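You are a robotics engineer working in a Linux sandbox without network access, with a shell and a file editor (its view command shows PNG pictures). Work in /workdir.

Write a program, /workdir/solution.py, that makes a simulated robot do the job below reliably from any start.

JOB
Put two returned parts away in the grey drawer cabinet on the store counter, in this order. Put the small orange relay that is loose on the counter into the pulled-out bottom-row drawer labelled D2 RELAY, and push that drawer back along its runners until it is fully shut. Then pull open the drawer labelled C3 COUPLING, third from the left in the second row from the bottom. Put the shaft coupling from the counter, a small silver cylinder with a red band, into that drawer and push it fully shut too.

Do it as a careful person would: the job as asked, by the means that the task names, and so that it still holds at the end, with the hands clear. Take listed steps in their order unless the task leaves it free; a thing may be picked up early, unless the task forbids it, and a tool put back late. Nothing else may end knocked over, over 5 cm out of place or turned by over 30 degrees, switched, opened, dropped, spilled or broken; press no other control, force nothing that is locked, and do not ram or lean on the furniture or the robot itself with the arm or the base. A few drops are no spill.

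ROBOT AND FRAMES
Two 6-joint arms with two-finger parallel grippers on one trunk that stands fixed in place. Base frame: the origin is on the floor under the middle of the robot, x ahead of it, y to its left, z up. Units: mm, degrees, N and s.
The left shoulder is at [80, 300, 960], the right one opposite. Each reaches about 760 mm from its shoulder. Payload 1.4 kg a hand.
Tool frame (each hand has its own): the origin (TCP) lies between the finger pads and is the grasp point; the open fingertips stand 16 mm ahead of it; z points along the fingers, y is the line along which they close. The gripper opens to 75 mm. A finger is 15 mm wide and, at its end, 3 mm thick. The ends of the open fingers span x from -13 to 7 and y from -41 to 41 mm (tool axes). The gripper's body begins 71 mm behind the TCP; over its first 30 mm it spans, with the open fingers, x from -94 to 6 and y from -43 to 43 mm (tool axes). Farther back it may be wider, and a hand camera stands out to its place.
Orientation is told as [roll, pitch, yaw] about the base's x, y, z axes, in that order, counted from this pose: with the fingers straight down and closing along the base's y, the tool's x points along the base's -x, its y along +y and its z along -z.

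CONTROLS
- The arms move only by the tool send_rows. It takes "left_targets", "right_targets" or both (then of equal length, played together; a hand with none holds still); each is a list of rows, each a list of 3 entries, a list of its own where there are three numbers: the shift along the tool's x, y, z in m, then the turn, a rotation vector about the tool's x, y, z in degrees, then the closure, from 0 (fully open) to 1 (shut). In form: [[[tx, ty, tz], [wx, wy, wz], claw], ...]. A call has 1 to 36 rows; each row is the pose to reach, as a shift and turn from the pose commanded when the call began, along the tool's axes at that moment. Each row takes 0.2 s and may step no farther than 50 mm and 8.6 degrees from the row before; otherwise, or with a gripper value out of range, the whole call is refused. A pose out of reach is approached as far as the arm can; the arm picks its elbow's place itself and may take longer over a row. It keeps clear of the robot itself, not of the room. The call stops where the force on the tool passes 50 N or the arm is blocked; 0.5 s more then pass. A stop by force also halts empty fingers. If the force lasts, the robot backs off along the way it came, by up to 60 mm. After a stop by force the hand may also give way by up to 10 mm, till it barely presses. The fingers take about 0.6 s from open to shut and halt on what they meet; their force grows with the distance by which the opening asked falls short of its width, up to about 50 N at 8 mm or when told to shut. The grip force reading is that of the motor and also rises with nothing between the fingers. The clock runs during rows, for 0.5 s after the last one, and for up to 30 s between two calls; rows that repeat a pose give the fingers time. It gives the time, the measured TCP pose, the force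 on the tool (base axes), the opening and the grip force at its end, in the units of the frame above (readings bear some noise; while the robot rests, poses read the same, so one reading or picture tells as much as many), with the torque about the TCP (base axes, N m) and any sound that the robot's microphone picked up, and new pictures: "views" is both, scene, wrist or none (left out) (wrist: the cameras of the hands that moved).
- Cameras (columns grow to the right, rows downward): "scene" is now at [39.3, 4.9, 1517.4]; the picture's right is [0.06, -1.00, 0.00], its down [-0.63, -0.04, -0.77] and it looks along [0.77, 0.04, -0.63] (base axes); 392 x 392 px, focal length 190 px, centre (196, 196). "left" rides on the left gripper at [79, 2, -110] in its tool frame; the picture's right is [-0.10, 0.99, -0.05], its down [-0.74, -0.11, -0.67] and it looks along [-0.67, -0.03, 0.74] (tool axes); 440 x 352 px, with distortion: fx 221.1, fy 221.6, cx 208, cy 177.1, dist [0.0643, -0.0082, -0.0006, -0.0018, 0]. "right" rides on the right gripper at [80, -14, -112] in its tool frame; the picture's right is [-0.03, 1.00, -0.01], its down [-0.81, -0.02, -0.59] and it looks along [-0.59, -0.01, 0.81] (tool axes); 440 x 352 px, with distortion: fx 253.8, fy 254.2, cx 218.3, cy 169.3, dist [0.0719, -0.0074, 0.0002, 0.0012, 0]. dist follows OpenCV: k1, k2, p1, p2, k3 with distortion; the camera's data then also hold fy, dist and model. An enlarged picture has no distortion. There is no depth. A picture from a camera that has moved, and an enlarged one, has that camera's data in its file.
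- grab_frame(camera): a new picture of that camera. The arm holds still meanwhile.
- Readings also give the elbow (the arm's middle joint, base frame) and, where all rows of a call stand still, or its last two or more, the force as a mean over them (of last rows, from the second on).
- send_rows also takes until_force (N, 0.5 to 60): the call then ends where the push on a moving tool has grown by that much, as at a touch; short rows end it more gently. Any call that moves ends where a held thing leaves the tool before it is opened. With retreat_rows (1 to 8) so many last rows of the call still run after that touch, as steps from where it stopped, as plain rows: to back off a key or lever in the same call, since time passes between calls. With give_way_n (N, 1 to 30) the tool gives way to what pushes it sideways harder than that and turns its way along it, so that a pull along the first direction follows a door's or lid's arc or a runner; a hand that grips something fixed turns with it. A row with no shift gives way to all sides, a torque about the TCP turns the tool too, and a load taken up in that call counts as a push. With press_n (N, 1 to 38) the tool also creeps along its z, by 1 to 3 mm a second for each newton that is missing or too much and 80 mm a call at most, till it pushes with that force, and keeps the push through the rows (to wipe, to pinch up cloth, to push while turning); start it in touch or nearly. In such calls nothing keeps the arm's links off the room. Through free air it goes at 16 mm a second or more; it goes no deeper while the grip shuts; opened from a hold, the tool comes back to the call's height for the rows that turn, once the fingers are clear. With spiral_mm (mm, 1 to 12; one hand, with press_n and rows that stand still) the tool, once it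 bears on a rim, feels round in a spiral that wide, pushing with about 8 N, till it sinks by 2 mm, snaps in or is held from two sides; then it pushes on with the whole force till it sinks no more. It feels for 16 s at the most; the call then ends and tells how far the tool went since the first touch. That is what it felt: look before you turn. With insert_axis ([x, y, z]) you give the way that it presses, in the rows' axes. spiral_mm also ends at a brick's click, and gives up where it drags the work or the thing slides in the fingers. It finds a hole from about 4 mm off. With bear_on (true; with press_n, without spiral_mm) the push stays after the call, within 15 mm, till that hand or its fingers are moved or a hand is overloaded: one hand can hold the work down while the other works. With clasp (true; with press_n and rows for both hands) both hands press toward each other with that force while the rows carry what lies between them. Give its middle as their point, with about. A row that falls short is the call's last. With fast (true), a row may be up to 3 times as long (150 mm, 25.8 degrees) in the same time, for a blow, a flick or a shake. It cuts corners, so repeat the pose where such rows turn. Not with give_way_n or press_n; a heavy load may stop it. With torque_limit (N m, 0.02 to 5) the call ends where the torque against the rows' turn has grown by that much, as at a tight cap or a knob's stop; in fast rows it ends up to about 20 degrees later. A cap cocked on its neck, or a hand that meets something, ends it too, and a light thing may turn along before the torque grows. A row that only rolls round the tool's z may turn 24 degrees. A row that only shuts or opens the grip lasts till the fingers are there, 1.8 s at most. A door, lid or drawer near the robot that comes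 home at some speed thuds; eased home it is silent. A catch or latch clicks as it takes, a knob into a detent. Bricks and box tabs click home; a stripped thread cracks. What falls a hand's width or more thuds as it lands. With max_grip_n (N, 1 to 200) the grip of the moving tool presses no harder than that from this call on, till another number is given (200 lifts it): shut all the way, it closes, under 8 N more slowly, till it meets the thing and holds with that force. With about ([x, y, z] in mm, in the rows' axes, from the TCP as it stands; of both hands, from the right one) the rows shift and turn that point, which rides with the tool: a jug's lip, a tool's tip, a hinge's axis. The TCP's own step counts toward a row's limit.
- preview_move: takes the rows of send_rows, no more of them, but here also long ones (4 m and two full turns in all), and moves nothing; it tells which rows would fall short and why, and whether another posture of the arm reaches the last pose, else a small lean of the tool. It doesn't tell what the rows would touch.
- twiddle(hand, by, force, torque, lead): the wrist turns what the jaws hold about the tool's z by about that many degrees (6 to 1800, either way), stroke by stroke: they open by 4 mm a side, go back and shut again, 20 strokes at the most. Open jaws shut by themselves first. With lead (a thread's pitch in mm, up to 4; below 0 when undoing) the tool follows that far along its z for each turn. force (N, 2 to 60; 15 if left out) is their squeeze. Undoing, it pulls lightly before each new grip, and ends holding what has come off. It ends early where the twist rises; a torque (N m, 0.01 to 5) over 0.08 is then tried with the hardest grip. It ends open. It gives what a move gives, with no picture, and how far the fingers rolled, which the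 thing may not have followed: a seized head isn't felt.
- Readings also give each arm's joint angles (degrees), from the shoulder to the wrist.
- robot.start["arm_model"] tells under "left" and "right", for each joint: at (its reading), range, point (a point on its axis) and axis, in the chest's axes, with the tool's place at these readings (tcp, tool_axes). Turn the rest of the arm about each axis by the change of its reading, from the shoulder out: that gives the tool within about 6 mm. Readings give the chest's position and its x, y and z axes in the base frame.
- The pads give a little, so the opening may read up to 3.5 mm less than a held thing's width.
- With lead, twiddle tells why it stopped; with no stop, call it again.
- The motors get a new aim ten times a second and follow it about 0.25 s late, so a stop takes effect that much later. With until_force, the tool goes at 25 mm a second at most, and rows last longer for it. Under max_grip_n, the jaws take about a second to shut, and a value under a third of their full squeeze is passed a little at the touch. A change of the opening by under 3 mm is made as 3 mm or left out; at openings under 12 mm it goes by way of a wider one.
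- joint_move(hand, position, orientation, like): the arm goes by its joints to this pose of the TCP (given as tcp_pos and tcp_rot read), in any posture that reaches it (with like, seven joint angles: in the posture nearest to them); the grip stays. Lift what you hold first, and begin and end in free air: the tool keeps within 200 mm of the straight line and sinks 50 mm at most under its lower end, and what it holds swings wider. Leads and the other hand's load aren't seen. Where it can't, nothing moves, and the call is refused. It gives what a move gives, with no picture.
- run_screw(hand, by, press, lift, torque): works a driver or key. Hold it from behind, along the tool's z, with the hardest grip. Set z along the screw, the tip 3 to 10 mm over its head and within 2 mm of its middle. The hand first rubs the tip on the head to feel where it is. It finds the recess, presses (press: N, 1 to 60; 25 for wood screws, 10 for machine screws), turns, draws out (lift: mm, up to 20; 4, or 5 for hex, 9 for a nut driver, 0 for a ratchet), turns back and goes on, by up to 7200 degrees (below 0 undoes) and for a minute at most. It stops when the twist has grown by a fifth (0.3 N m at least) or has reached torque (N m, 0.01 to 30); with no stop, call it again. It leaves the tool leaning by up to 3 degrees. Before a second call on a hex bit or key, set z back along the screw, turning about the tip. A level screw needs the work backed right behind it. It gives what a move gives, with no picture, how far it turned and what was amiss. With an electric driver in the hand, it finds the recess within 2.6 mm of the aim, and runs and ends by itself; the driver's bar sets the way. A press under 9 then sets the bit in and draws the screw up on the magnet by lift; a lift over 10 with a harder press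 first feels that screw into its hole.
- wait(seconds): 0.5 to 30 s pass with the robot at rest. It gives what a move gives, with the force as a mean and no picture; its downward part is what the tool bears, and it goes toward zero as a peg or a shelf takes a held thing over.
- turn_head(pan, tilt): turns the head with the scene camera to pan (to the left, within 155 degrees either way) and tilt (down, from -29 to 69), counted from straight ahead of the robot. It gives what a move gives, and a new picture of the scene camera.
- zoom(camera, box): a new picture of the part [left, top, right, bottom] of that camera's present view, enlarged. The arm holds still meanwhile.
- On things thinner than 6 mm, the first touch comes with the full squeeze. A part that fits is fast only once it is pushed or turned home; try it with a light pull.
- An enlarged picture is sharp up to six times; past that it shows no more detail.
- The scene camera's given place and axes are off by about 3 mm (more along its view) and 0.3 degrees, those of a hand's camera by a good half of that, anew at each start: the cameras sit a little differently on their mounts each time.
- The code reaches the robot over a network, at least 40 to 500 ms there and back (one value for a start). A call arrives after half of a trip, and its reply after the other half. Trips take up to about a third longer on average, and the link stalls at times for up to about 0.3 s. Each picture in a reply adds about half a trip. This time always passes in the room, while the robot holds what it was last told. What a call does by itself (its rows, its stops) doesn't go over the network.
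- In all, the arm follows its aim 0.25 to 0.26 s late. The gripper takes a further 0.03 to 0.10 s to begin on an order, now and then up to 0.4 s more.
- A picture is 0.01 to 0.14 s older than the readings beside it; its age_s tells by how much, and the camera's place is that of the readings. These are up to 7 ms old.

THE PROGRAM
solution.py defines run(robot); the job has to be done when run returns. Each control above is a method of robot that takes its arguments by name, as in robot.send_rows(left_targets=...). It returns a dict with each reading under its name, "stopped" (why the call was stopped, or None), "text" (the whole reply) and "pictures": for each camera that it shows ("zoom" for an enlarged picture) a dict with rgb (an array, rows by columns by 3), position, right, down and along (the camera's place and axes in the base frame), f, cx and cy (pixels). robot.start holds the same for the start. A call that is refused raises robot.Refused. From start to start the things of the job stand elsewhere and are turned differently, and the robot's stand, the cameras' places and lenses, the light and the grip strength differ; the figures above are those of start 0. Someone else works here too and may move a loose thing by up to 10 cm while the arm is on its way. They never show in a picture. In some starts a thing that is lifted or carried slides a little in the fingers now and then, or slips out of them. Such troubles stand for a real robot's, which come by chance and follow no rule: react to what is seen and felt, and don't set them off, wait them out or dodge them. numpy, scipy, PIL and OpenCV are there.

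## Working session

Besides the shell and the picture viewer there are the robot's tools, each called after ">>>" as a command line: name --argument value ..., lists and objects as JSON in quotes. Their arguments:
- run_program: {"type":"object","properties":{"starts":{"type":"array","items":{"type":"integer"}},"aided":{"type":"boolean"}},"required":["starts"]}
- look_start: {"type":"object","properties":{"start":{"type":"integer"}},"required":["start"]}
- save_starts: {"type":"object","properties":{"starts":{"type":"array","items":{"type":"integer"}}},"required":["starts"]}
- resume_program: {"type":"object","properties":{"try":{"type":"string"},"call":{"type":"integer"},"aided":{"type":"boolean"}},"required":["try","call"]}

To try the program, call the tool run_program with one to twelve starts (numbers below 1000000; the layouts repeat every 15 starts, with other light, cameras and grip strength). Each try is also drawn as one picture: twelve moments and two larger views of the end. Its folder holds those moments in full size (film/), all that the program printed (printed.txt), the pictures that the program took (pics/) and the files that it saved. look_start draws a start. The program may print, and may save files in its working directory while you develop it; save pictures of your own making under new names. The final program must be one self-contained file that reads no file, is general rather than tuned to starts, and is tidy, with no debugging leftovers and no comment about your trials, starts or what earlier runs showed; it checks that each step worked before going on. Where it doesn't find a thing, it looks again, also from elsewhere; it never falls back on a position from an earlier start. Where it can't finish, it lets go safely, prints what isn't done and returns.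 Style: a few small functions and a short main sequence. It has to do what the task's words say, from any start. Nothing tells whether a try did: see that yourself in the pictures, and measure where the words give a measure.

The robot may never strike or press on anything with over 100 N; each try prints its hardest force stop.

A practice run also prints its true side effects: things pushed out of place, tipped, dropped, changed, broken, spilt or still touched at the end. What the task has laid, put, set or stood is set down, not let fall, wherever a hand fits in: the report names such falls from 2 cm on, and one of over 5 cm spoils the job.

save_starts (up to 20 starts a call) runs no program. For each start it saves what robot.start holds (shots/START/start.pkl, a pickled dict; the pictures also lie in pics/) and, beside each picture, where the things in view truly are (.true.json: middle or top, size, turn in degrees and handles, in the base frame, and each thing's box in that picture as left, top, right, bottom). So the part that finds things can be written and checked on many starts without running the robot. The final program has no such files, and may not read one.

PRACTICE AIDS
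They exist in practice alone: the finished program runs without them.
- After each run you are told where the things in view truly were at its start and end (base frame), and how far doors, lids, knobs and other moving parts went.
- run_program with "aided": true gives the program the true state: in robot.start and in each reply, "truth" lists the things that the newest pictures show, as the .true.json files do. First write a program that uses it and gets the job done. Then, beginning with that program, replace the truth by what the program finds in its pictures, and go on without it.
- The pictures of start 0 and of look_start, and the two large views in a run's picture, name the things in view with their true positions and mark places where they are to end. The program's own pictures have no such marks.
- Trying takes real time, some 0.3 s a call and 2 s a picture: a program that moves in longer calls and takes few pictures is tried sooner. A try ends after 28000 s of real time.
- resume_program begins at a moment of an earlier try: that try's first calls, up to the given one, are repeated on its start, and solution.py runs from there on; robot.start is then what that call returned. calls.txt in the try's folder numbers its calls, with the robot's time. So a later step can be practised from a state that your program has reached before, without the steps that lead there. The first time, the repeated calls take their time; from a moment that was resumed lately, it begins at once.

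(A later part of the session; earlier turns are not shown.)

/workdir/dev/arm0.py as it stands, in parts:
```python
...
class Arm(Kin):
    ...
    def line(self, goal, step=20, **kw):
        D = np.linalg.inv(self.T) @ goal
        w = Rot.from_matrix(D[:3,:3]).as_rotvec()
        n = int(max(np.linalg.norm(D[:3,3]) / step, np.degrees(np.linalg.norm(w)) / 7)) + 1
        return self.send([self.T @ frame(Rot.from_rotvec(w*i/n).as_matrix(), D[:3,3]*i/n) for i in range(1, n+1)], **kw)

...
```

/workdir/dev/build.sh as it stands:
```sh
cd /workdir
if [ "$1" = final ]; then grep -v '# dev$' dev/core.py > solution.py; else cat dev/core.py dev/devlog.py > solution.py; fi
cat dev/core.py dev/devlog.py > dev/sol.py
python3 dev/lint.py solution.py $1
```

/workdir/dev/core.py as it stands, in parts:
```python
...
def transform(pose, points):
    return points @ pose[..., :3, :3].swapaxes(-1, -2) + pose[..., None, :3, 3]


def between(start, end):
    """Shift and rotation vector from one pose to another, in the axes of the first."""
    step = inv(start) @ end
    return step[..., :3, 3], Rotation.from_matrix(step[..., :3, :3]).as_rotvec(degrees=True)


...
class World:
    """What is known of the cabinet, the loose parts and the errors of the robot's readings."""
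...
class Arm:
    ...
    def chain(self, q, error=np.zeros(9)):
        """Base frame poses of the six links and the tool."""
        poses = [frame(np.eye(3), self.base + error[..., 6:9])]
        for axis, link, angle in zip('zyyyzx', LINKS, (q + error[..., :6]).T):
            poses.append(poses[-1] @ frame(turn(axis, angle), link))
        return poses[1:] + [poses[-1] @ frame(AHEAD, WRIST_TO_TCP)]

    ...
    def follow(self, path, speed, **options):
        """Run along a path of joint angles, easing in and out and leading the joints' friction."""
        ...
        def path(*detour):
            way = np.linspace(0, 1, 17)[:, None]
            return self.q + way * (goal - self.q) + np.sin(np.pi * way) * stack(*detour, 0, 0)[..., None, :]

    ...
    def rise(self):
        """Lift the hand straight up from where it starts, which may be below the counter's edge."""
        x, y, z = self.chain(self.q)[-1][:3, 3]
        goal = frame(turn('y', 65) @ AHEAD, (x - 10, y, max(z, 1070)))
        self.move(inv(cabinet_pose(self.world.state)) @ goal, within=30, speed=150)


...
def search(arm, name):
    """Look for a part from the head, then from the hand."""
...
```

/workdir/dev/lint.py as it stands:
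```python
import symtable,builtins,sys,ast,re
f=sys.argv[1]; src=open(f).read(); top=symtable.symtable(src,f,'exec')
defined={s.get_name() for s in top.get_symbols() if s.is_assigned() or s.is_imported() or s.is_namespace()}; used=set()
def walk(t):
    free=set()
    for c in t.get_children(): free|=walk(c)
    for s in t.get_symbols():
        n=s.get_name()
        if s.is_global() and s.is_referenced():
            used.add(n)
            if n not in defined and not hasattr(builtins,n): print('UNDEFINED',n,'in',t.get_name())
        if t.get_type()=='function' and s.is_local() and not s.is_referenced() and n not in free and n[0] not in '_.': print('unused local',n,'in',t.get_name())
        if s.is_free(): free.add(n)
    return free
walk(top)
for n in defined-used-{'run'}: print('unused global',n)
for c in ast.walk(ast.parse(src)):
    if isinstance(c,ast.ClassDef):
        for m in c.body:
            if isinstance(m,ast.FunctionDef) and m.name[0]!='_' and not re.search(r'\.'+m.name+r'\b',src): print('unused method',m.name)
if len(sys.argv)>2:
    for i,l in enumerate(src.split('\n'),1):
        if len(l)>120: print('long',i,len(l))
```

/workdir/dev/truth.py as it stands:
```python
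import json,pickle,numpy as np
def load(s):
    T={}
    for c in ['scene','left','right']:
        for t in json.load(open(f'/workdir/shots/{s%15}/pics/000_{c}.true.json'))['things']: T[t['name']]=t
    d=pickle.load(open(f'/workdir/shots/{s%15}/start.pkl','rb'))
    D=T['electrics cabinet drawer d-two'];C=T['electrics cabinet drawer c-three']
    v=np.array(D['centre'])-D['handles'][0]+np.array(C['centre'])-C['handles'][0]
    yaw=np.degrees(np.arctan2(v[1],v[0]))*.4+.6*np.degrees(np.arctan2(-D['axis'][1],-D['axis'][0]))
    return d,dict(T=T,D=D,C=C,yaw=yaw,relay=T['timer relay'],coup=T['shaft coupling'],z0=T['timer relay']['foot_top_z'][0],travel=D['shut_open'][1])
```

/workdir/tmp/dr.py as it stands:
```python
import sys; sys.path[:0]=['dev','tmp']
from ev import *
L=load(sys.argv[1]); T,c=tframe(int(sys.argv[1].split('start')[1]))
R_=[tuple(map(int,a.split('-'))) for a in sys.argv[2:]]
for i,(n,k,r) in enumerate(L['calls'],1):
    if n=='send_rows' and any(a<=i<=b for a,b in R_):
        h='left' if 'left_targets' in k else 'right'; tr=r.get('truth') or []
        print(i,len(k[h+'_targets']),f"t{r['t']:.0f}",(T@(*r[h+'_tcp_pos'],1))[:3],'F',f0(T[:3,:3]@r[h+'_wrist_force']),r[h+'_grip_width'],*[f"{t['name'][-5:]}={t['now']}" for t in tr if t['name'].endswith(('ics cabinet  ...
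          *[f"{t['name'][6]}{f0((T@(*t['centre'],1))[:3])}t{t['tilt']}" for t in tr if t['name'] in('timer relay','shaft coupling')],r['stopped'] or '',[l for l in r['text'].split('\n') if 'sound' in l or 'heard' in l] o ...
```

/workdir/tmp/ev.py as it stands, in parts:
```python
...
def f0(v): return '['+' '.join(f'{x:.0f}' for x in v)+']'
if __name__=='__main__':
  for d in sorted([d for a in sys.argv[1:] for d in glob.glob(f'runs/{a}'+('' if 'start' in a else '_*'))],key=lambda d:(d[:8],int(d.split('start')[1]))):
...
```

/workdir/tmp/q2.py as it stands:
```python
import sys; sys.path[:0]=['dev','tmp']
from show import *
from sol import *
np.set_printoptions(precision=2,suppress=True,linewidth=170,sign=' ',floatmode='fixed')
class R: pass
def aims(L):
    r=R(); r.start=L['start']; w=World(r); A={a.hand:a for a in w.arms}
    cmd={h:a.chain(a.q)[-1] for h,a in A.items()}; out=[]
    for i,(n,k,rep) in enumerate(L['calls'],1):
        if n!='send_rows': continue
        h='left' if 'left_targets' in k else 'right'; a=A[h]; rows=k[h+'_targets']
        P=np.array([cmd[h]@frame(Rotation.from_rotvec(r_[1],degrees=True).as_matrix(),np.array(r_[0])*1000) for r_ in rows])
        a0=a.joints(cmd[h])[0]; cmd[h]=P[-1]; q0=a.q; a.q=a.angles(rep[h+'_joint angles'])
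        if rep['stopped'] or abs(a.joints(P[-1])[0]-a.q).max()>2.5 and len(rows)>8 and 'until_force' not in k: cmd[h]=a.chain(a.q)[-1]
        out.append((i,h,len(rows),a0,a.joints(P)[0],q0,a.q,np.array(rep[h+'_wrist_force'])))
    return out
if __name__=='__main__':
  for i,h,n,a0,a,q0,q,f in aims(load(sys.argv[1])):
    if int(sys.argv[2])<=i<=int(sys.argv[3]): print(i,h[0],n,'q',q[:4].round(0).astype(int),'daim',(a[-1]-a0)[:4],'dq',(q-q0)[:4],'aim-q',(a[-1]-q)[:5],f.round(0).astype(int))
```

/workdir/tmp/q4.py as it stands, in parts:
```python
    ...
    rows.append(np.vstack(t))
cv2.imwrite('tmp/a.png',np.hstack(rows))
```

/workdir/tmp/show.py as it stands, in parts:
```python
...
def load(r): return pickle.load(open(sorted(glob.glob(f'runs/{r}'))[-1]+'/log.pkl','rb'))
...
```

>>> run_program --starts '[2,8,9,13,14,11]' --aided true

```text
start 2: the program ran to its end; ended at 387 s after 193 calls; force stops 0; side effects: none; picture: runs/015_start2/film.png
truly, at the start (base frame, mm): timer relay middle [462.0, -41.0, 820.0], turned -104.0 degrees; electrics cabinet drawer d-two middle [620.0, -30.0, 845.0], slid to 136.6 (shut 0.0, open 137.0); electrics cabinet drawer c-three middle [747.0, -176.0, 953.0], slid to 0.0 (shut 0.0, open 137.0); shaft coupling middle [468.0, -150.0, 820.0], turned 8.0 degrees; issue card middle [437.0, 246.0, 803.0], turned -90.0 degrees; pre-inked stamp middle [484.0, 430.0, 835.0], turned -94.0 degrees; electrics cabinet drawer d-four middle [738.0, -314.0, 845.0], slid to 0.0 (shut 0.0, open 137.0); electrics cabinet drawer c-four middle [738.0, -314.0, 953.0], slid to 0.0 (shut 0.0, open 137.0); electrics cabinet drawer d-three middle [747.0, -176.0, 845.0], slid to 0.0 (shut 0.0, open 137.0); camera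 cable middle [612.0, -603.0, 807.0]; fittings cabinet drawer d-four middle [775.0, 294.0, 843.0], slid to 0.0 (shut 0.0, open 140.0); fittings cabinet drawer c-four middle [775.0, 294.0, 946.0], slid to 0.0 (shut 0.0, open 140.0); electrics cabinet drawer b-four middle [738.0, -314.0, 1061.0], slid to 0.0 (shut 0.0, open 137.0); fittings cabinet drawer d-three middle [784.0, 433.0, 843.0], slid to 0.0 (shut 0.0, open 140.0); fittings cabinet drawer b-four middle [775.0, 294.0, 1049.0], slid to 0.0 (shut 0.0, open 140.0); electrics cabinet drawer b-three middle [747.0, -176.0, 1061.0], slid to 0.0 (shut 0.0, open 137.0)
truly, at the end (base frame, mm): electrics cabinet drawer d-two middle [756.0, -39.0, 845.0], slid to -0.0 (shut 0.0, open 137.0); electrics cabinet drawer c-three middle [747.0, -176.0, 953.0], slid to -0.0 (shut 0.0, open 137.0); shaft coupling middle [779.0, -182.0, 946.0], turned -19.0 degrees; pre-inked stamp middle [484.0, 430.0, 835.0], turned -94.0 degrees; issue card middle [437.0, 246.0, 803.0], turned -90.0 degrees
truly, parts that move: electrics cabinet drawer d-two slides from 0 (shut) to 137 (open) mm: 136.6 at the start, -0 to 136.6 on the way, -0 at the end; electrics cabinet drawer c-three slides from 0 (shut) to 137 (open) mm: 0 at the start, 0 to 136.6 on the way, -0 at the end; electrics cabinet drawer d-four slides from 0 (shut) to 137 (open) mm: 0 at the start, 0 to 0 on the way, 0 at the end; electrics cabinet drawer c-four slides from 0 (shut) to 137 (open) mm: 0 at the start, 0 to 0 on the way, 0 at the end; electrics cabinet drawer d-three slides from 0 (shut) to 137 (open) mm: 0 at the start, 0 to 0 on the way, 0 at the end; fittings cabinet drawer d-four slides from 0 (shut) to 140 (open) mm: 0 at the start, 0 to 0 on the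 way, 0 at the end; fittings cabinet drawer c-four slides from 0 (shut) to 140 (open) mm: 0 at the start, 0 to 0 on the way, 0 at the end; electrics cabinet drawer b-four slides from 0 (shut) to 137 (open) mm: 0 at the start, 0 to 0 on the way, 0 at the end
Trying again: the fingers did not close on the relay.

start 8: the program ran to its end; ended at 332 s after 165 calls; force stops 0; side effects: none; picture: runs/015_start8/film.png
truly, at the start (base frame, mm): timer relay middle [460.0, -109.0, 830.0], turned 122.0 degrees; electrics cabinet drawer d-two middle [608.0, -40.0, 856.0], slid to 141.4 (shut 0.0, open 141.0); electrics cabinet drawer c-three middle [739.0, -188.0, 967.0], slid to 0.0 (shut 0.0, open 141.0); shaft coupling middle [380.0, -183.0, 831.0], turned 4.0 degrees; issue card middle [425.0, 237.0, 812.0], turned -90.0 degrees; pre-inked stamp middle [412.0, 430.0, 846.0], turned -94.0 degrees; electrics cabinet drawer d-four middle [729.0, -325.0, 856.0], slid to 0.0 (shut 0.0, open 141.0); electrics cabinet drawer c-four middle [729.0, -325.0, 967.0], slid to 0.0 (shut 0.0, open 141.0); electrics cabinet drawer d-three middle [739.0, -188.0, 856.0], slid to 0.0 (shut 0.0, open 141.0); plug-in relay middle [612.0, -13.0, 850.0], turned -8.0 degrees; fittings cabinet drawer d-four middle [772.0, 283.0, 854.0], slid to 0.0 (shut 0.0, open 144.0); fittings cabinet drawer c-four middle [772.0, 283.0, 959.0], slid to 0.0 (shut 0.0, open 144.0); electrics cabinet drawer b-four middle [729.0, -325.0, 1079.0], slid to 0.0 (shut 0.0, open 141.0); fittings cabinet drawer d-three middle [783.0, 426.0, 854.0], slid to 0.0 (shut 0.0, open 144.0); electrics cabinet drawer b-three middle [739.0, -188.0, 1079.0], slid to 0.0 (shut 0.0, open 141.0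); fittings cabinet drawer c-three middle [783.0, 426.0, 959.0], slid to 0.0 (shut 0.0, open 144.0)
truly, at the end (base frame, mm): timer relay middle [776.0, -51.0, 850.0], turned 165.0 degrees; electrics cabinet drawer d-two middle [749.0, -51.0, 856.0], slid to -0.0 (shut 0.0, open 141.0); electrics cabinet drawer c-three middle [739.0, -188.0, 967.0], slid to -0.0 (shut 0.0, open 141.0); shaft coupling middle [783.0, -211.0, 961.0], turned 12.0 degrees; pre-inked stamp middle [412.0, 430.0, 846.0], turned -94.0 degrees; issue card middle [425.0, 237.0, 812.0], turned -90.0 degrees
truly, parts that move: electrics cabinet drawer d-two slides from 0 (shut) to 141 (open) mm: 141.4 at the start, -0 to 141.4 on the way, -0 at the end; electrics cabinet drawer c-three slides from 0 (shut) to 141 (open) mm: 0 at the start, 0 to 141.4 on the way, -0 at the end; electrics cabinet drawer d-four slides from 0 (shut) to 141 (open) mm: 0 at the start, 0 to 0 on the way, 0 at the end; electrics cabinet drawer c-four slides from 0 (shut) to 141 (open) mm: 0 at the start, 0 to 0 on the way, 0 at the end; electrics cabinet drawer d-three slides from 0 (shut) to 141 (open) mm: 0 at the start, 0 to 0 on the way, 0 at the end; fittings cabinet drawer d-four slides from 0 (shut) to 144 (open) mm: 0 at the start, 0 to 0 on the way, 0 at the end; fittings cabinet drawer c-four slides from 0 (shut) to 144 (open) mm: 0 at the start, 0 to 0 on the way, 0 at the end; electrics cabinet drawer b-four slides from 0 (shut) to 141 (open) mm: 0 at the start, 0 to 0 on the way, 0 at the end

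start 9: the program ran to its end; ended at 301 s after 171 calls; force stops 0; side effects: none; picture: runs/015_start9/film.png
truly, at the start (base frame, mm): timer relay middle [290.0, -159.0, 820.0], turned 72.0 degrees; electrics cabinet drawer d-two middle [579.0, -75.0, 842.0], slid to 129.5 (shut 0.0, open 138.0); electrics cabinet drawer c-three middle [699.0, -225.0, 941.0], slid to 0.0 (shut 0.0, open 138.0); shaft coupling middle [349.0, -184.0, 819.0], turned -13.0 degrees; pre-inked stamp middle [365.0, 399.0, 836.0], turned -94.0 degrees; issue card middle [385.0, 208.0, 803.0], turned -90.0 degrees; electrics cabinet drawer d-four middle [689.0, -366.0, 842.0], slid to 0.0 (shut 0.0, open 138.0); electrics cabinet drawer c-four middle [689.0, -366.0, 941.0], slid to 0.0 (shut 0.0, open 138.0); electrics cabinet drawer d-three middle [699.0, -225.0, 842.0], slid to 0.0 (shut 0.0, open 138.0); fittings cabinet drawer d-four middle [728.0, 255.0, 844.0], slid to 0.0 (shut 0.0, open 142.0); electrics cabinet drawer b-four middle [689.0, -366.0, 1040.0], slid to 0.0 (shut 0.0, open 138.0); fittings cabinet drawer c-four middle [728.0, 255.0, 948.0], slid to 0.0 (shut 0.0, open 142.0); electrics cabinet drawer b-three middle [699.0, -225.0, 1040.0], slid to 0.0 (shut 0.0, open 138.0); fittings cabinet drawer d-three middle [738.0, 397.0, 844.0], slid to 0.0 (shut 0.0, open 142.0); fittings cabinet drawer c-three middle [738.0, 397.0, 948.0], slid to 0.0 (shut 0.0, open 142.0); fittings cabinet drawer b-four middle [728.0, 255.0, 1052.0], slid to 0.0 (shut 0.0, open 142.0)
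truly, at the end (base frame, mm): timer relay middle [733.0, -88.0, 838.0], turned 0.0 degrees; electrics cabinet drawer d-two middle [709.0, -84.0, 842.0], slid to -0.0 (shut 0.0, open 138.0); electrics cabinet drawer c-three middle [699.0, -225.0, 941.0], slid to -0.0 (shut 0.0, open 138.0); shaft coupling middle [728.0, -226.0, 936.0], turned -37.0 degrees; pre-inked stamp middle [365.0, 399.0, 836.0], turned -94.0 degrees; issue card middle [385.0, 208.0, 803.0], turned -90.0 degrees; electrics cabinet drawer a-four middle [689.0, -366.0, 1139.0], slid to 0.0 (shut 0.0, open 138.0); electrics cabinet drawer b-four middle [689.0, -366.0, 1040.0], slid to 0.0 (shut 0.0, open 138.0)
truly, parts that move: electrics cabinet drawer d-two slides from 0 (shut) to 138 (open) mm: 129.5 at the start, -0 to 129.5 on the way, -0 at the end; electrics cabinet drawer c-three slides from 0 (shut) to 138 (open) mm: 0 at the start, 0 to 138.2 on the way, -0 at the end; electrics cabinet drawer d-four slides from 0 (shut) to 138 (open) mm: 0 at the start, 0 to 0 on the way, 0 at the end; electrics cabinet drawer c-four slides from 0 (shut) to 138 (open) mm: 0 at the start, 0 to 0 on the way, 0 at the end; electrics cabinet drawer d-three slides from 0 (shut) to 138 (open) mm: 0 at the start, 0 to 0 on the way, 0 at the end; fittings cabinet drawer d-four slides from 0 (shut) to 142 (open) mm: 0 at the start, 0 to 0 on the way, 0 at the end; electrics cabinet drawer b-four slides from 0 (shut) to 138 (open) mm: 0 at the start, 0 to 0 on the way, 0 at the end; fittings cabinet drawer c-four slides from 0 (shut) to 142 (open) mm: 0 at the start, 0 to 0 on the way, 0 at the end

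start 13: the program ran to its end; ended at 318 s after 173 calls; force stops 0; side effects: none; picture: runs/015_start13/film.png
truly, at the start (base frame, mm): timer relay middle [400.0, -30.0, 831.0], turned -76.0 degrees; electrics cabinet drawer d-two middle [652.0, -21.0, 854.0], slid to 139.1 (shut 0.0, open 151.0); electrics cabinet drawer c-three middle [779.0, -170.0, 957.0], slid to 0.0 (shut 0.0, open 151.0); shaft coupling middle [435.0, -155.0, 830.0], turned 7.0 degrees; issue card middle [477.0, 260.0, 813.0], turned -91.0 degrees; pre-inked stamp middle [459.0, 454.0, 847.0], turned -95.0 degrees; plug-in relay middle [650.0, -49.0, 849.0], turned -10.0 degrees; electrics cabinet drawer d-four middle [768.0, -309.0, 854.0], slid to 0.0 (shut 0.0, open 151.0); electrics cabinet drawer c-four middle [768.0, -309.0, 957.0], slid to -0.0 (shut 0.0, open 151.0); plug-in relay middle [656.0, 7.0, 849.0], turned -9.0 degrees; electrics cabinet drawer d-three middle [779.0, -170.0, 854.0], slid to 0.0 (shut 0.0, open 151.0); electrics cabinet drawer b-four middle [768.0, -309.0, 1060.0], slid to 0.0 (shut 0.0, open 151.0); fittings cabinet drawer d-four middle [825.0, 304.0, 855.0], slid to 0.0 (shut 0.0, open 144.0); camera cable middle [631.0, -659.0, 818.0]; fittings cabinet drawer c-four middle [825.0, 304.0, 960.0], slid to 0.0 (shut 0.0, open 144.0); electrics cabinet drawer b-three middle [779.0, -170.0, 1060.0], slid to 0.0 (shut 0.0, open 151.0)
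truly, at the end (base frame, mm): timer relay middle [816.0, -36.0, 849.0], turned 174.0 degrees; electrics cabinet drawer d-two middle [790.0, -32.0, 854.0], slid to -0.0 (shut 0.0, open 151.0); electrics cabinet drawer c-three middle [779.0, -170.0, 957.0], slid to -0.0 (shut 0.0, open 151.0); shaft coupling middle [817.0, -197.0, 950.0], turned 8.0 degrees; pre-inked stamp middle [459.0, 454.0, 847.0], turned -95.0 degrees; issue card middle [477.0, 260.0, 813.0], turned -91.0 degrees
truly, parts that move: electrics cabinet drawer d-two slides from 0 (shut) to 151 (open) mm: 139.1 at the start, -0 to 139.1 on the way, -0 at the end; electrics cabinet drawer c-three slides from 0 (shut) to 151 (open) mm: 0 at the start, 0 to 151 on the way, -0 at the end; electrics cabinet drawer d-four slides from 0 (shut) to 151 (open) mm: 0 at the start, 0 to 0 on the way, 0 at the end; electrics cabinet drawer c-four slides from 0 (shut) to 151 (open) mm: -0 at the start, -0 to -0 on the way, -0 at the end; electrics cabinet drawer d-three slides from 0 (shut) to 151 (open) mm: 0 at the start, 0 to 0 on the way, 0 at the end; electrics cabinet drawer b-four slides from 0 (shut) to 151 (open) mm: 0 at the start, 0 to 0 on the way, 0 at the end; fittings cabinet drawer d-four slides from 0 (shut) to 144 (open) mm: 0 at the start, 0 to 0 on the way, 0 at the end; fittings cabinet drawer c-four slides from 0 (shut) to 144 (open) mm: 0 at the start, 0 to 0 on the way, 0 at the end

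start 14: the program ran to its end; ended at 355 s after 186 calls; force stops 0; side effects: none; picture: runs/015_start14/film.png
truly, at the start (base frame, mm): timer relay middle [360.0, -116.0, 817.0], turned -36.0 degrees; electrics cabinet drawer d-two middle [585.0, -25.0, 843.0], slid to 129.9 (shut 0.0, open 140.0); electrics cabinet drawer c-three middle [713.0, -165.0, 952.0], slid to 0.0 (shut 0.0, open 140.0); shaft coupling middle [311.0, -152.0, 815.0], turned 16.0 degrees; issue card middle [381.0, 241.0, 800.0], turned -87.0 degrees; pre-inked stamp middle [309.0, 430.0, 832.0], turned -91.0 degrees; electrics cabinet drawer d-four middle [710.0, -303.0, 843.0], slid to 0.0 (shut 0.0, open 140.0); plug-in relay middle [585.0, -53.0, 836.0], turned -6.0 degrees; electrics cabinet drawer c-four middle [710.0, -303.0, 952.0], slid to 0.0 (shut 0.0, open 140.0); fittings cabinet drawer d-four middle [719.0, 306.0, 840.0], slid to 0.0 (shut 0.0, open 141.0); fittings cabinet drawer c-four middle [719.0, 306.0, 944.0], slid to 0.0 (shut 0.0, open 141.0); electrics cabinet drawer d-three middle [713.0, -165.0, 843.0], slid to 0.0 (shut 0.0, open 140.0); plug-in relay middle [587.0, 3.0, 836.0], turned -5.0 degrees; camera cable middle [623.0, -569.0, 804.0]; electrics cabinet drawer b-four middle [710.0, -303.0, 1061.0], slid to 0.0 (shut 0.0, open 140.0); fittings cabinet drawer b-four middle [719.0, 306.0, 1048.0], slid to 0.0 (shut 0.0, open 141.0)
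truly, at the end (base frame, mm): electrics cabinet drawer d-two middle [715.0, -27.0, 843.0], slid to -0.0 (shut 0.0, open 140.0); electrics cabinet drawer c-three middle [572.0, -163.0, 952.0], slid to 140.2 (shut 0.0, open 140.0); shaft coupling middle [311.0, -152.0, 815.0], turned 16.0 degrees; pre-inked stamp middle [309.0, 430.0, 832.0], turned -91.0 degrees; issue card middle [381.0, 241.0, 800.0], turned -87.0 degrees; fittings cabinet drawer a-three middle [721.0, 447.0, 1151.0], slid to 0.0 (shut 0.0, open 141.0); electrics cabinet drawer b-four middle [710.0, -303.0, 1061.0], slid to 0.0 (shut 0.0, open 140.0); electrics cabinet drawer a-four middle [710.0, -303.0, 1169.0], slid to 0.0 (shut 0.0, open 140.0); fittings cabinet drawer b-three middle [721.0, 447.0, 1048.0], slid to 0.0 (shut 0.0, open 141.0)
truly, parts that move: electrics cabinet drawer d-two slides from 0 (shut) to 140 (open) mm: 129.9 at the start, -0 to 129.9 on the way, -0 at the end; electrics cabinet drawer c-three slides from 0 (shut) to 140 (open) mm: 0 at the start, 0 to 140.2 on the way, 140.2 at the end; electrics cabinet drawer d-four slides from 0 (shut) to 140 (open) mm: 0 at the start, 0 to 0 on the way, 0 at the end; electrics cabinet drawer c-four slides from 0 (shut) to 140 (open) mm: 0 at the start, 0 to 0 on the way, 0 at the end; fittings cabinet drawer d-four slides from 0 (shut) to 141 (open) mm: 0 at the start, 0 to 0 on the way, 0 at the end; fittings cabinet drawer c-four slides from 0 (shut) to 141 (open) mm: 0 at the start, 0 to 0 on the way, 0 at the end; electrics cabinet drawer d-three slides from 0 (shut) to 140 (open) mm: 0 at the start, 0 to 0 on the way, 0 at the end; electrics cabinet drawer b-four slides from 0 (shut) to 140 (open) mm: 0 at the start, 0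 to 0 on the way, 0 at the end
Trying again: right hand out of reach, approached as far as the arm can.
Trying again: right hand out of reach, approached as far as the arm can.
Trying again: right hand out of reach, approached as far as the arm can.
Trying again: right hand out of reach, approached as far as the arm can.
Trying again: right hand out of reach, approached as far as the arm can.
Stopped, as right hand out of reach, approached as far as the arm can. Not done: put the coupling into C3, shut C3.

start 11: the program ran to its end; ended at 353 s after 175 calls; force stops 0; side effects: shaft coupling was let fall 3 cm into its place; picture: runs/015_start11/film.png
truly, at the start (base frame, mm): timer relay middle [466.0, 99.0, 915.0], turned 14.0 degrees; electrics cabinet drawer d-two middle [684.0, 166.0, 942.0], slid to 144.6 (shut 0.0, open 148.0); electrics cabinet drawer c-three middle [845.0, 36.0, 1060.0], slid to 0.0 (shut 0.0, open 148.0); shaft coupling middle [565.0, -7.0, 913.0], turned -13.0 degrees; issue card middle [409.0, 420.0, 896.0], turned -79.0 degrees; pre-inked stamp middle [477.0, 641.0, 932.0], turned -83.0 degrees
truly, at the end (base frame, mm): timer relay middle [853.0, 185.0, 936.0], turned 6.0 degrees; electrics cabinet drawer d-two middle [828.0, 183.0, 942.0], slid to -0.0 (shut 0.0, open 148.0); electrics cabinet drawer c-three middle [845.0, 36.0, 1060.0], slid to -0.0 (shut 0.0, open 148.0); shaft coupling middle [900.0, 78.0, 1051.0], turned -7.0 degrees; issue card middle [409.0, 420.0, 896.0], turned -79.0 degrees; pre-inked stamp middle [477.0, 641.0, 932.0], turned -83.0 degrees
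truly, parts that move: electrics cabinet drawer d-two slides from 0 (shut) to 148 (open) mm: 144.6 at the start, -0 to 144.6 on the way, -0 at the end; electrics cabinet drawer c-three slides from 0 (shut) to 148 (open) mm: 0 at the start, 0 to 147.9 on the way, -0 at the end; electrics cabinet drawer b-one slides from 0 (shut) to 148 (open) mm: 0 at the start, 0 to 0 on the way, 0 at the end; electrics cabinet drawer b-two slides from 0 (shut) to 148 (open) mm: 0 at the start, 0 to 0 on the way, 0 at the end; electrics cabinet drawer c-one slides from 0 (shut) to 148 (open) mm: 0 at the start, 0 to 0 on the way, 0 at the end; electrics cabinet drawer c-two slides from 0 (shut) to 148 (open) mm: 0 at the start, 0 to 0 on the way, 0 at the end; electrics cabinet drawer a-one slides from 0 (shut) to 148 (open) mm: -0 at the start, -0 to -0 on the way, -0 at the end; electrics cabinet drawer a-two slides from 0 (shut) to 148 (open) mm: 0 at the start, 0 to 0 on the way, 0 at the end
```

```bash
cd /workdir && python3 tmp/ev.py 015; grep -n -m1 -B8 -A22 TROUBLE runs/015_start14/notes.txt | cut -c1-200 | grep -v 'left_\|right_'; echo; grep -m1 -B9 -A12 SETBACK runs/015_start2/notes.txt | cut -c1-170; python3 tmp/dr.py 015_start2 28-40 | cut -c1-130
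```

```text
015_start2 193 off[-5 1 -0] !41:the fingers did not close on the relay off[0 0 0] in[-0 1 -0] 62:[132 -20 14 31 20] err[2 0 -3] servo[-1 -0 -2] t11 off[-0 1 -1] in[-0 2 1] 151:[125 -1 -1 33 16] err[3 -2 -1] servo[1 -0 -0] t4
015_start8 165 off[-4 -4 2] in[-0 -0 0] 46:[119 0 -0 36 19] err[-2 -2 -4] servo[0 -1 -1] t9 off[-0 0 -0] in[0 -0 -0] 129:[138 -22 32 31 21] err[0 -2 -2] servo[0 0 -1] t8
015_start9 171 off[-0 0 3] in[0 -2 -0] 47:[120 0 -0 34 15] err[6 -0 -1] servo[-2 0 -1] t5 off[-1 1 0] in[-0 -0 0] 136:[128 -0 -0 32 12] err[3 1 -2] servo[0 -0 -1] t4
015_start11 175 off[0 0 1] in[-0 -1 -0] 44:[118 -0 -0 31 15] err[2 0 -8] servo[0 -1 -0] t10 off[-1 -1 -6] in[-2 0 2] 139:[135 44 -28 3 33] err[9 0 -4] servo[-1 0 2] t32
015_start13 173 off[-2 -0 2] in[-1 -1 2] 45:[120 -0 0 35 15] err[5 -4 -1] servo[-1 -0 1] t14 off[0 -0 -2] in[-1 1 1] 137:[140 -24 28 31 18] err[0 -2 -1] servo[-1 -1 -0] t5
015_start14 186 off[-2 1 4] in[-1 -1 4] 45:[128 -0 -0 32 10] err[-4 -1 0] servo[-0 1 -1] t6 off[-2 2 -0] !123:right hand out of reach, approached as far off[-4 5 0] !135:right hand out of reach, approached as far off[-4 5 -0] !148:right hand out of reach, approached as far off[-4 5 -1] !161:right hand out of reach, approached as far off[-3 4 0] !173:right hand out of reach, approached as far off[-4 5 0]
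106-117 part 114.49 relay [-311.5 -127.8 8.3] 150.64 [4.9 24.9 16.6] False
107-117 part 6.10 coupling [-307.8 -129.7 17.0] 20.00 [29.3 30.0 34.1] True
108-118 travel right [30.1 -47.1 74.0 8.1 0.3 0.2] [0.0 0.0 -0.1 0.0 0.0 0.0] [170.2 169.0 167.8 166.5 153.1 145.8 144.8 116.9 89.0]
109-120 move [-347.0 -157.3 92.2] [0.0 0.6 -0.1] 0 [0.0 0.6 -0.1]
110-121 look
111-121 refine 52 69 0.54 1.28 [-0.1 0.2 0.1] [618.5 -24.5 798.1 -0.6 0.916 0.991]
112-121 sight [-0.3 3.2 -3.0]
113-121 grasp [-1.9 2.4 -0.3] [-307.8 -129.7 31.1] [0.7 0.5 -0.6] [31.3 -8.6 78.7 -35.4 -0.5 1.106]
114:122 TROUBLE t: 236.1
124-123 move [-347.3 -156.4 92.0] [-0.6 0.1 -1.004] 0 [-0.6 0.1 -1.004]
125-123 SETBACK right hand out of reach, approached as far as the arm can
126-123 travel right [-30.0 -30.0 15.0 55.0 0.0 0.0] [-0.0 0.1 -0.0 -0.1 0.0 0.0] [77.5 106.6 135.7 142.2 148.6 167.0 168.4 169.5 170.6]
127-125 out C3 139.79 0.58
128-129 part 99.15 relay [-308.8 -126.8 8.8] 50.77 [28.4 7.7 17.7] False
129-129 part 4.30 coupling [-308.3 -129.8 17.0] 110.00 [29.3 29.8 34.1] True
130-130 travel right [30.2 -47.4 74.1 8.1 0.1 0.6] [0.0 0.0 0.0 0.1 0.0 0.0] [170.3 169.1 167.9 166.6 154.7 147.2 142.8 115.8 89.0]
131-132 move [-347.6 -157.2 92.2] [-0.6 0.2 -0.995] 0 [-0.6 0.2 -0.995]
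132-133 look
133-133 refine 44 64 0.94 3.87 [0.898 1.226 -0.7] [618.7 -24.7 798.0 -0.6 0.916 0.991]
134-133 sight [0.0 6.0 -5.9]
135-133 grasp [-3.7 4.7 0.0] [-308.3 -129.8 31.1] [0.7 0.5 -0.6] [31.0 -9.5 79.0 -34.8 -1.150 1.7]
136-134 TROUBLE t: 257.3

34 look
34 refine 2 4 1.12 1.18 [0.2 2.1 1.4] [672.1 -33.7 800.2 -3.8 0.926 0.986]
34 sight [-0.1 5.6 -4.5]
34 grasp [-5.0 0.6 -0.1] [-202.5 -22.0 31.5] [0.1 0.766 -0.6] [23.8 33.4 16.3 2.3 36.5 -40.9]
35 move [-209.7 -32.9 60.8] [0.6 0.5 1.3] 0 [0.6 0.5 1.3]
37 move [-207.6 -21.4 31.4] [1.6 0.4 2.3] 1 [0.804 0.0 -0.5]
38 gripped 0.00
40 move [-209.1 -32.4 62.1] [0.809 -0.6 0.5] 0 [0.809 -0.6 0.5]
41 move [-211.0 -69.0 93.5] [2.2 -0.7 1.7] 0 [2.2 -0.7 1.7]
41 SETBACK the fingers did not close on the relay
41 travel right [-30.0 -30.0 15.0 55.0 0.0 0.0] [0.1 0.0 -0.1 0.0 0.0 0.0] [54.2 74.4 115.7 132.0 159.4 174.1 172.5 170.2 167.2]
43 out D2 138.14 0.44
47 part 2.27 relay [-230.5 -105.3 17.1] 76.45 [26.1 19.9 34.3] True
47 part 0.87 coupling [-190.3 -130.4 17.2] 110.00 [29.6 30.2 34.4] True
48 travel right [44.7 8.0 32.3 17.7 -44.4 46.0] [0.0 0.0 -0.1 0.1 0.0 0.0] [167.1 169.4 171.3 172.9 174.0 153.3 112.4 88.5 89.4]
50 move [-276.2 -95.1 93.7] [-0.2 1.069 -0.730] 0 [-0.2 1.069 -0.730]
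51 look
51 refine 55 62 0.18 1.30 [-0.712 -0.3 0.3] [671.4 -32.7 800.1 -3.7 0.924 0.985]
51 sight [0.6 -0.6 12.7]
51 grasp [0.0 0.0 0.0] [-230.5 -105.3 31.3] [0.762 -0.2 -0.6] [38.0 21.8 35.2 -4.2 -40.8 38.6]
52 move [-241.9 -102.7 60.6] [-0.907 0.2 1.7] 0 [-0.907 0.2 1.7]
53 move [-230.5 -105.3 31.3] [-0.1 -0.4 0.5] 0 [-0.1 -0.4 0.5]
31 2 t52 [-350.0 -425.2  320.4] F [1 -1 1] 69.9 d-two=136.6 three=0.0 r[-202 -22 18]t0 c[-189 -130 18]t0  
32 25 t61 [-204.0  -62.9  104.1] F [-6 -1 0] 69.9 d-two=136.6 three=0.0 r[-202 -22 18]t0 c[-189 -130 18]t0  
33 2 t62 [-203.0  -62.6   94.5] F [0 -0 1] 69.9 d-two=136.6 three=0.0 r[-202 -22 18]t0 c[-189 -130 18]t0  
35 8 t66 [-201.5  -26.3   62.7] F [-7 -3 2] 69.9 d-two=136.6 three=0.0 r[-230 -105 18]t0 c[-189 -130 18]t0  
36 6 t68 [-198.4  -14.0   34.7] F [-1 -1 2] 69.9 d-two=136.6 three=0.0 r[-230 -105 18]t0 c[-189 -130 18]t0  
37 1 t68 [-199.4  -14.4   31.9] F [-1 -1 1] 69.9 d-two=136.6 three=0.0 r[-230 -105 18]t0 c[-189 -130 18]t0  
38 2 t72 [-199.8  -14.1   31.5] F [-1 -2 2] 0.0 d-two=136.6 three=0.0 r[-230 -105 18]t0 c[-189 -130 18]t0  
39 2 t73 [-199.8  -14.1   31.5] F [-0 -0 1] 69.9 d-two=136.6 three=0.0 r[-230 -105 18]t0 c[-189 -130 18]t0  
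40 8 t76 [-199.2  -28.2   64.0] F [3 2 -2] 69.9 d-two=136.6 three=0.0 r[-230 -105 18]t0 c[-189 -130 18]t0  
```

```bash
cd /workdir && python3 - <<'E'
import sys; sys.path[:0]=['dev','tmp']
from ev import *
L=load('015_start14')
print(L['start']['arm_model']['right']['range'])
r=L['calls'][121][2]; print([l for l in r['text'].split('\n') if not l.startswith(('left','chest'))])
for i,h,n,a0,a,q0,q,f in aims(L):
    if i==122: print(a,q)
E
```

```text
[[-148.0, 173.0], [-88.0, 118.0], [0.0, 0.0], [2.0, 175.0], [-88.0, 88.0], [2.0, 178.0], [-118.0, 118.0]]
['t: 236.1', 'right_tcp_pos: [291.0, -158.9, 874.2]', 'right_tcp_rot: [1.0, -54.7, 29.7]', 'right_wrist_force: [-1.0, -2.3, 1.2]', 'right_moment: [-0.07, 0.05, 0.03]', 'right_grip_width: 70.1', 'right_gripper_force: 0.1', 'right_joint angles: [31.5, -29.2, 0.0, 167.1, -12.5, 90.4, 1.0]', 'right_elbow: [-33.1, -357.2, 1190.1]', "right hand out of reach, approached as far as the arm can: row 6 (row 6: the arm would meet the robot's body; short by 7.0 mm and 0.0 degrees)", "right joints allow a turn about the tool's z of: [80.0, -90.0]", 'head pan, tilt: [-11.4, 42.0]']
[[ 30.2 -45.0  76.5   3.6   0.3   0.2]
 [ 30.7 -42.8  76.8   1.2   0.1   0.8]
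 [ 31.1 -39.2  77.2  -3.0  -0.3   1.0]
 [ 31.5 -34.7  77.6  -7.9  -0.6   1.3]
 [ 31.9 -30.0  77.7 -12.8  -1.0   1.5]
 [ 32.2 -26.6  77.2 -16.2  -1.2   1.7]
 [ 32.3 -24.2  77.0 -18.6  -1.4   1.8]
 [ 32.4 -23.3  77.0 -19.5  -1.4   1.9]] [ 31.5 -29.2  77.1 -12.5  -0.4   1.0]
```

View /workdir/runs/015_start14/film.png

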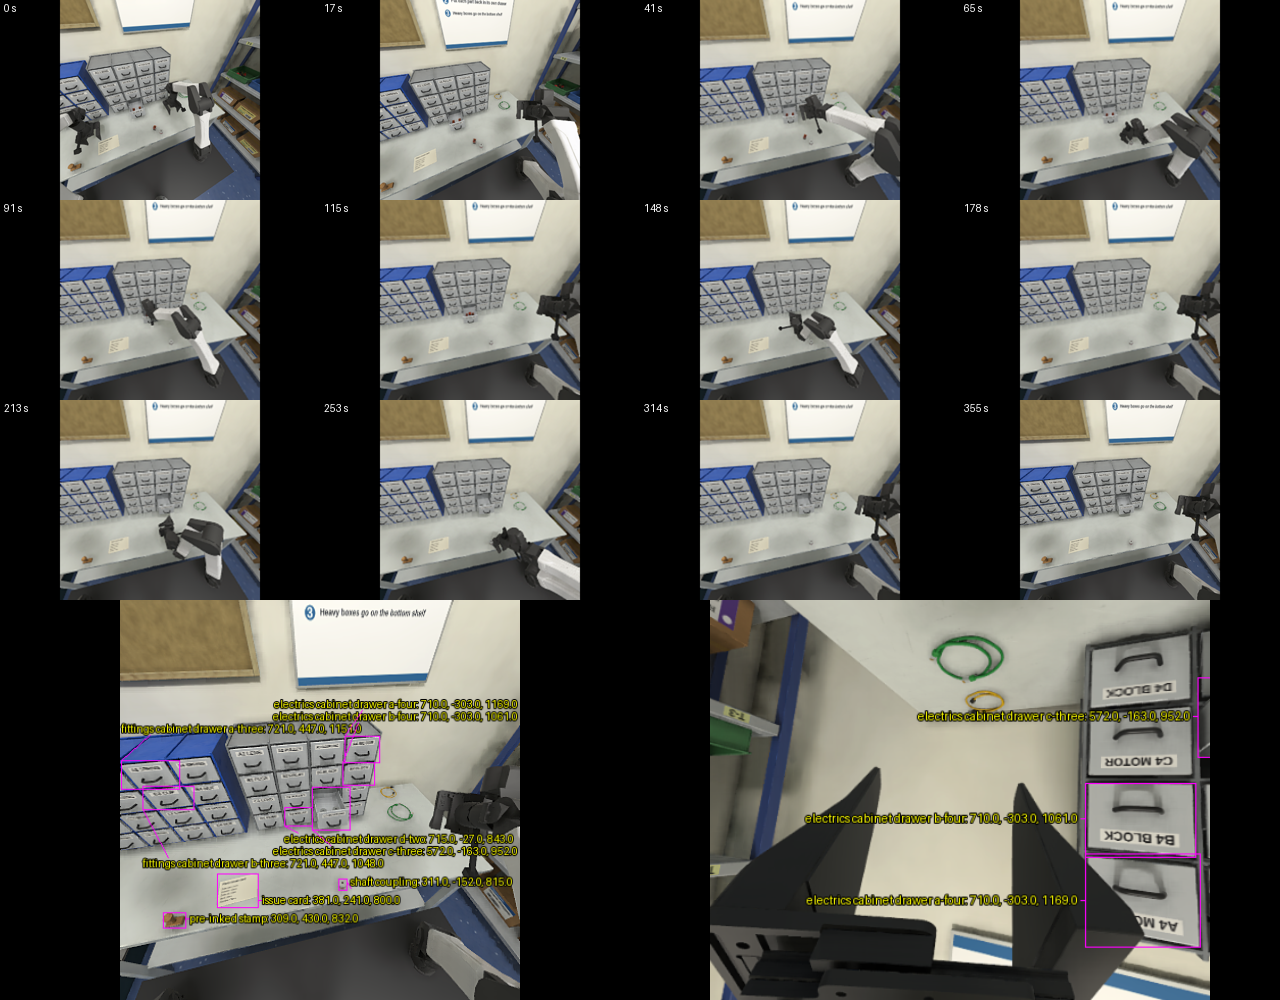

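```bash
cd /workdir && cat dev/core.py > solution.py && cat >> solution.py <<'E'

def note(*a, **k): pass
import pickle
def run(robot):
    w = World(robot); a = w.arms[1]; rng = np.random.default_rng(0); out = []
    for b in w.arms: b.rise()
    q0 = np.array([0, -10, 10, 40, 0, 0.])
    a.follow(np.linspace(a.q, q0, 10), 150)
    b = w.arms[0]; b.follow(np.linspace(b.q, [30, -30, 15, 55, 0, 0], 10), 150)
    while len(out) < 500:
        q = rng.uniform([-30, -70, 40, -70, -50, -95], [110, 60, 84, 70, 50, 95])
        T = a.chain(q)[-1]; pitch = q[1:4].sum()
        if not (0 < pitch < 95 and T[2, 3] > 760 and T[0, 3] < 290): continue
        mid = np.r_[q[0] * .6, q0[1:4], q[4:]]
        path = np.vstack([np.linspace(a.aim, mid, 5)[1:], np.linspace(mid, q, 45)[-32:]])
        s, t = between(a.chain(a.aim)[-1], a.chain(path)[-1])
        try: r = robot.preview_move(right_targets=[[(x / 1000).tolist(), y.tolist(), 0] for x, y in zip(s, t)])['text']
        except robot.Refused as e: r = 'REFUSED' + str(e)
        out.append((path, r))
    pickle.dump((robot.start, out), open('prev.pkl', 'wb'))
E
```

```text
(no output)
```

>>> run_program --starts '[14]' --aided true

```text
start 14: the program ran to its end; ended at 109 s after 504 calls; force stops 0; side effects: none; picture: runs/016_start14/film.png
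truly, at the start (base frame, mm): timer relay middle [360.0, -116.0, 817.0], turned -36.0 degrees; electrics cabinet drawer d-two middle [585.0, -25.0, 843.0], slid to 129.9 (shut 0.0, open 140.0); electrics cabinet drawer c-three middle [713.0, -165.0, 952.0], slid to 0.0 (shut 0.0, open 140.0); shaft coupling middle [311.0, -152.0, 815.0], turned 16.0 degrees; issue card middle [381.0, 241.0, 800.0], turned -87.0 degrees; pre-inked stamp middle [309.0, 430.0, 832.0], turned -91.0 degrees; electrics cabinet drawer d-four middle [710.0, -303.0, 843.0], slid to 0.0 (shut 0.0, open 140.0); plug-in relay middle [585.0, -53.0, 836.0], turned -6.0 degrees; electrics cabinet drawer c-four middle [710.0, -303.0, 952.0], slid to 0.0 (shut 0.0, open 140.0); fittings cabinet drawer d-four middle [719.0, 306.0, 840.0], slid to 0.0 (shut 0.0, open 141.0); fittings cabinet drawer c-four middle [719.0, 306.0, 944.0], slid to 0.0 (shut 0.0, open 141.0); electrics cabinet drawer d-three middle [713.0, -165.0, 843.0], slid to 0.0 (shut 0.0, open 140.0); plug-in relay middle [587.0, 3.0, 836.0], turned -5.0 degrees; camera cable middle [623.0, -569.0, 804.0]; electrics cabinet drawer b-four middle [710.0, -303.0, 1061.0], slid to 0.0 (shut 0.0, open 140.0); fittings cabinet drawer b-four middle [719.0, 306.0, 1048.0], slid to 0.0 (shut 0.0, open 141.0)
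truly, at the end (base frame, mm): timer relay middle [360.0, -116.0, 817.0], turned -36.0 degrees; electrics cabinet drawer d-two floor top [587.0, -25.0, 818.0], turned -91.0 degrees; electrics cabinet drawer d-two middle [585.0, -25.0, 843.0], slid to 129.9 (shut 0.0, open 140.0); electrics cabinet drawer c-three middle [713.0, -165.0, 952.0], slid to 0.0 (shut 0.0, open 140.0); shaft coupling middle [311.0, -152.0, 815.0], turned 16.0 degrees; electrics cabinet drawer b-four middle [710.0, -303.0, 1061.0], slid to 0.0 (shut 0.0, open 140.0); electrics cabinet drawer a-four middle [710.0, -303.0, 1169.0], slid to 0.0 (shut 0.0, open 140.0); electrics cabinet drawer c-four middle [710.0, -303.0, 952.0], slid to 0.0 (shut 0.0, open 140.0); pre-inked stamp middle [309.0, 430.0, 832.0], turned -91.0 degrees; electrics cabinet drawer b-three middle [713.0, -165.0, 1061.0], slid to 0.0 (shut 0.0, open 140.0); electrics cabinet drawer a-three middle [713.0, -165.0, 1169.0], slid to 0.0 (shut 0.0, open 140.0); electrics cabinet drawer d-four middle [710.0, -303.0, 843.0], slid to 0.0 (shut 0.0, open 140.0); plug-in relay middle [585.0, -53.0, 836.0], turned -6.0 degrees; electrics cabinet drawer b-two middle [715.0, -27.0, 1061.0], slid to 0.0 (shut 0.0, open 140.0); electrics cabinet drawer d-three middle [713.0, -165.0, 843.0], slid to 0.0 (shut 0.0, open 140.0); issue card middle [381.0, 241.0, 800.0], turned -87.0 degrees
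truly, parts that move: electrics cabinet drawer d-two slides from 0 (shut) to 140 (open) mm: 129.9 at the start, 129.9 to 129.9 on the way, 129.9 at the end; electrics cabinet drawer c-three slides from 0 (shut) to 140 (open) mm: 0 at the start, 0 to 0 on the way, 0 at the end; electrics cabinet drawer d-four slides from 0 (shut) to 140 (open) mm: 0 at the start, 0 to 0 on the way, 0 at the end; electrics cabinet drawer c-four slides from 0 (shut) to 140 (open) mm: 0 at the start, 0 to 0 on the way, 0 at the end; fittings cabinet drawer d-four slides from 0 (shut) to 141 (open) mm: 0 at the start, 0 to 0 on the way, 0 at the end; fittings cabinet drawer c-four slides from 0 (shut) to 141 (open) mm: 0 at the start, 0 to 0 on the way, 0 at the end; electrics cabinet drawer d-three slides from 0 (shut) to 140 (open) mm: 0 at the start, 0 to 0 on the way, 0 at the end; electrics cabinet drawer b-four slides from 0 (shut) to 140 (open) mm: 0 at the start, 0 to 0 on the way, 0 at the end
```

```bash
cd /workdir && sh dev/build.sh >/dev/null; python3 - <<'E'
import pickle,re,collections
st,out=pickle.load(open('runs/016_start14/prev.pkl','rb'))
print(collections.Counter((re.findall(r'row \d+: ([^;]*);',r)+['ok'])[0] for p,r in out))
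print([r[:500] for p,r in out if 'body' in r][0])
E
```

```text
Counter({"the arm would meet the robot's body": 258, 'ok': 242})
right hand would fall short: row 29, 30, 31, 32, 33, 34, 35, 36 (row 29: the arm would meet the robot's body; short by 4.0 mm and 1.0 degrees; no clear posture reaches the last pose from here; it does with the tool turned by [-25.0, -15.0, -7.0] degrees about the base axes)
```

```bash
cd /workdir && cat > tmp/body.py <<'E'
import sys,re; sys.path[:0]=['dev','tmp']
from ev import *
st,out=pickle.load(open('runs/016_start14/prev.pkl','rb'))
r=R(); r.start=st; w=World(r); w.state[4:6]=1; a=w.arms[1]
OK=[];BAD=[]
for p,t in out:
    m=re.search(r'\(row (\d+):',t); n=int(m[1])-1 if m else 36
    OK+=list(p[max(n-7,0):max(n-1,0)] if m else p[-4:])
    if m: BAD.append(p[n])
OK,BAD=np.array(OK),np.array(BAD)
if __name__=='__main__':
    im=np.full((900,1350,3),255,np.uint8)
    for k,pt in enumerate([(80,0,-112),(0,0,0),(-44,0,-130)]):
      for Q,col in((OK,(0,170,0)),(BAD,(0,0,255))):
        P=transform(a.chain(Q)[-1],np.array([pt],float))[:,0]
        for x,y,z in P:
            cv2.circle(im,(int(450*k+60+x*.9),int(100-y*.75)),1+(col[2]>0),col,-1)
            cv2.circle(im,(int(450*k+60+x*.9),int(650-(z-960)*.9)),1+(col[2]>0),col,-1)
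      for x in (0,100,200,300): cv2.line(im,(int(450*k+60+x*.9),0),(int(450*k+60+x*.9),900),(200,200,200))
    for y in (0,-100,-200,-300,-400): cv2.line(im,(0,int(100-y*.75)),(1350,int(100-y*.75)),(200,200,200)); cv2.putText(im,f'y{y}',(0,int(100-y*.75)),0,.4,0)
    for z in (800,900,1000,1100): cv2.line(im,(0,int(650-(z-960)*.9)),(1350,int(650-(z-960)*.9)),(200,200,200)); cv2.putText(im,f'z{z}',(0,int(650-(z-960)*.9)),0,.4,0)
    cv2.imwrite('tmp/a.png',im)
E
python3 tmp/body.py
```

```text
(no output)
```

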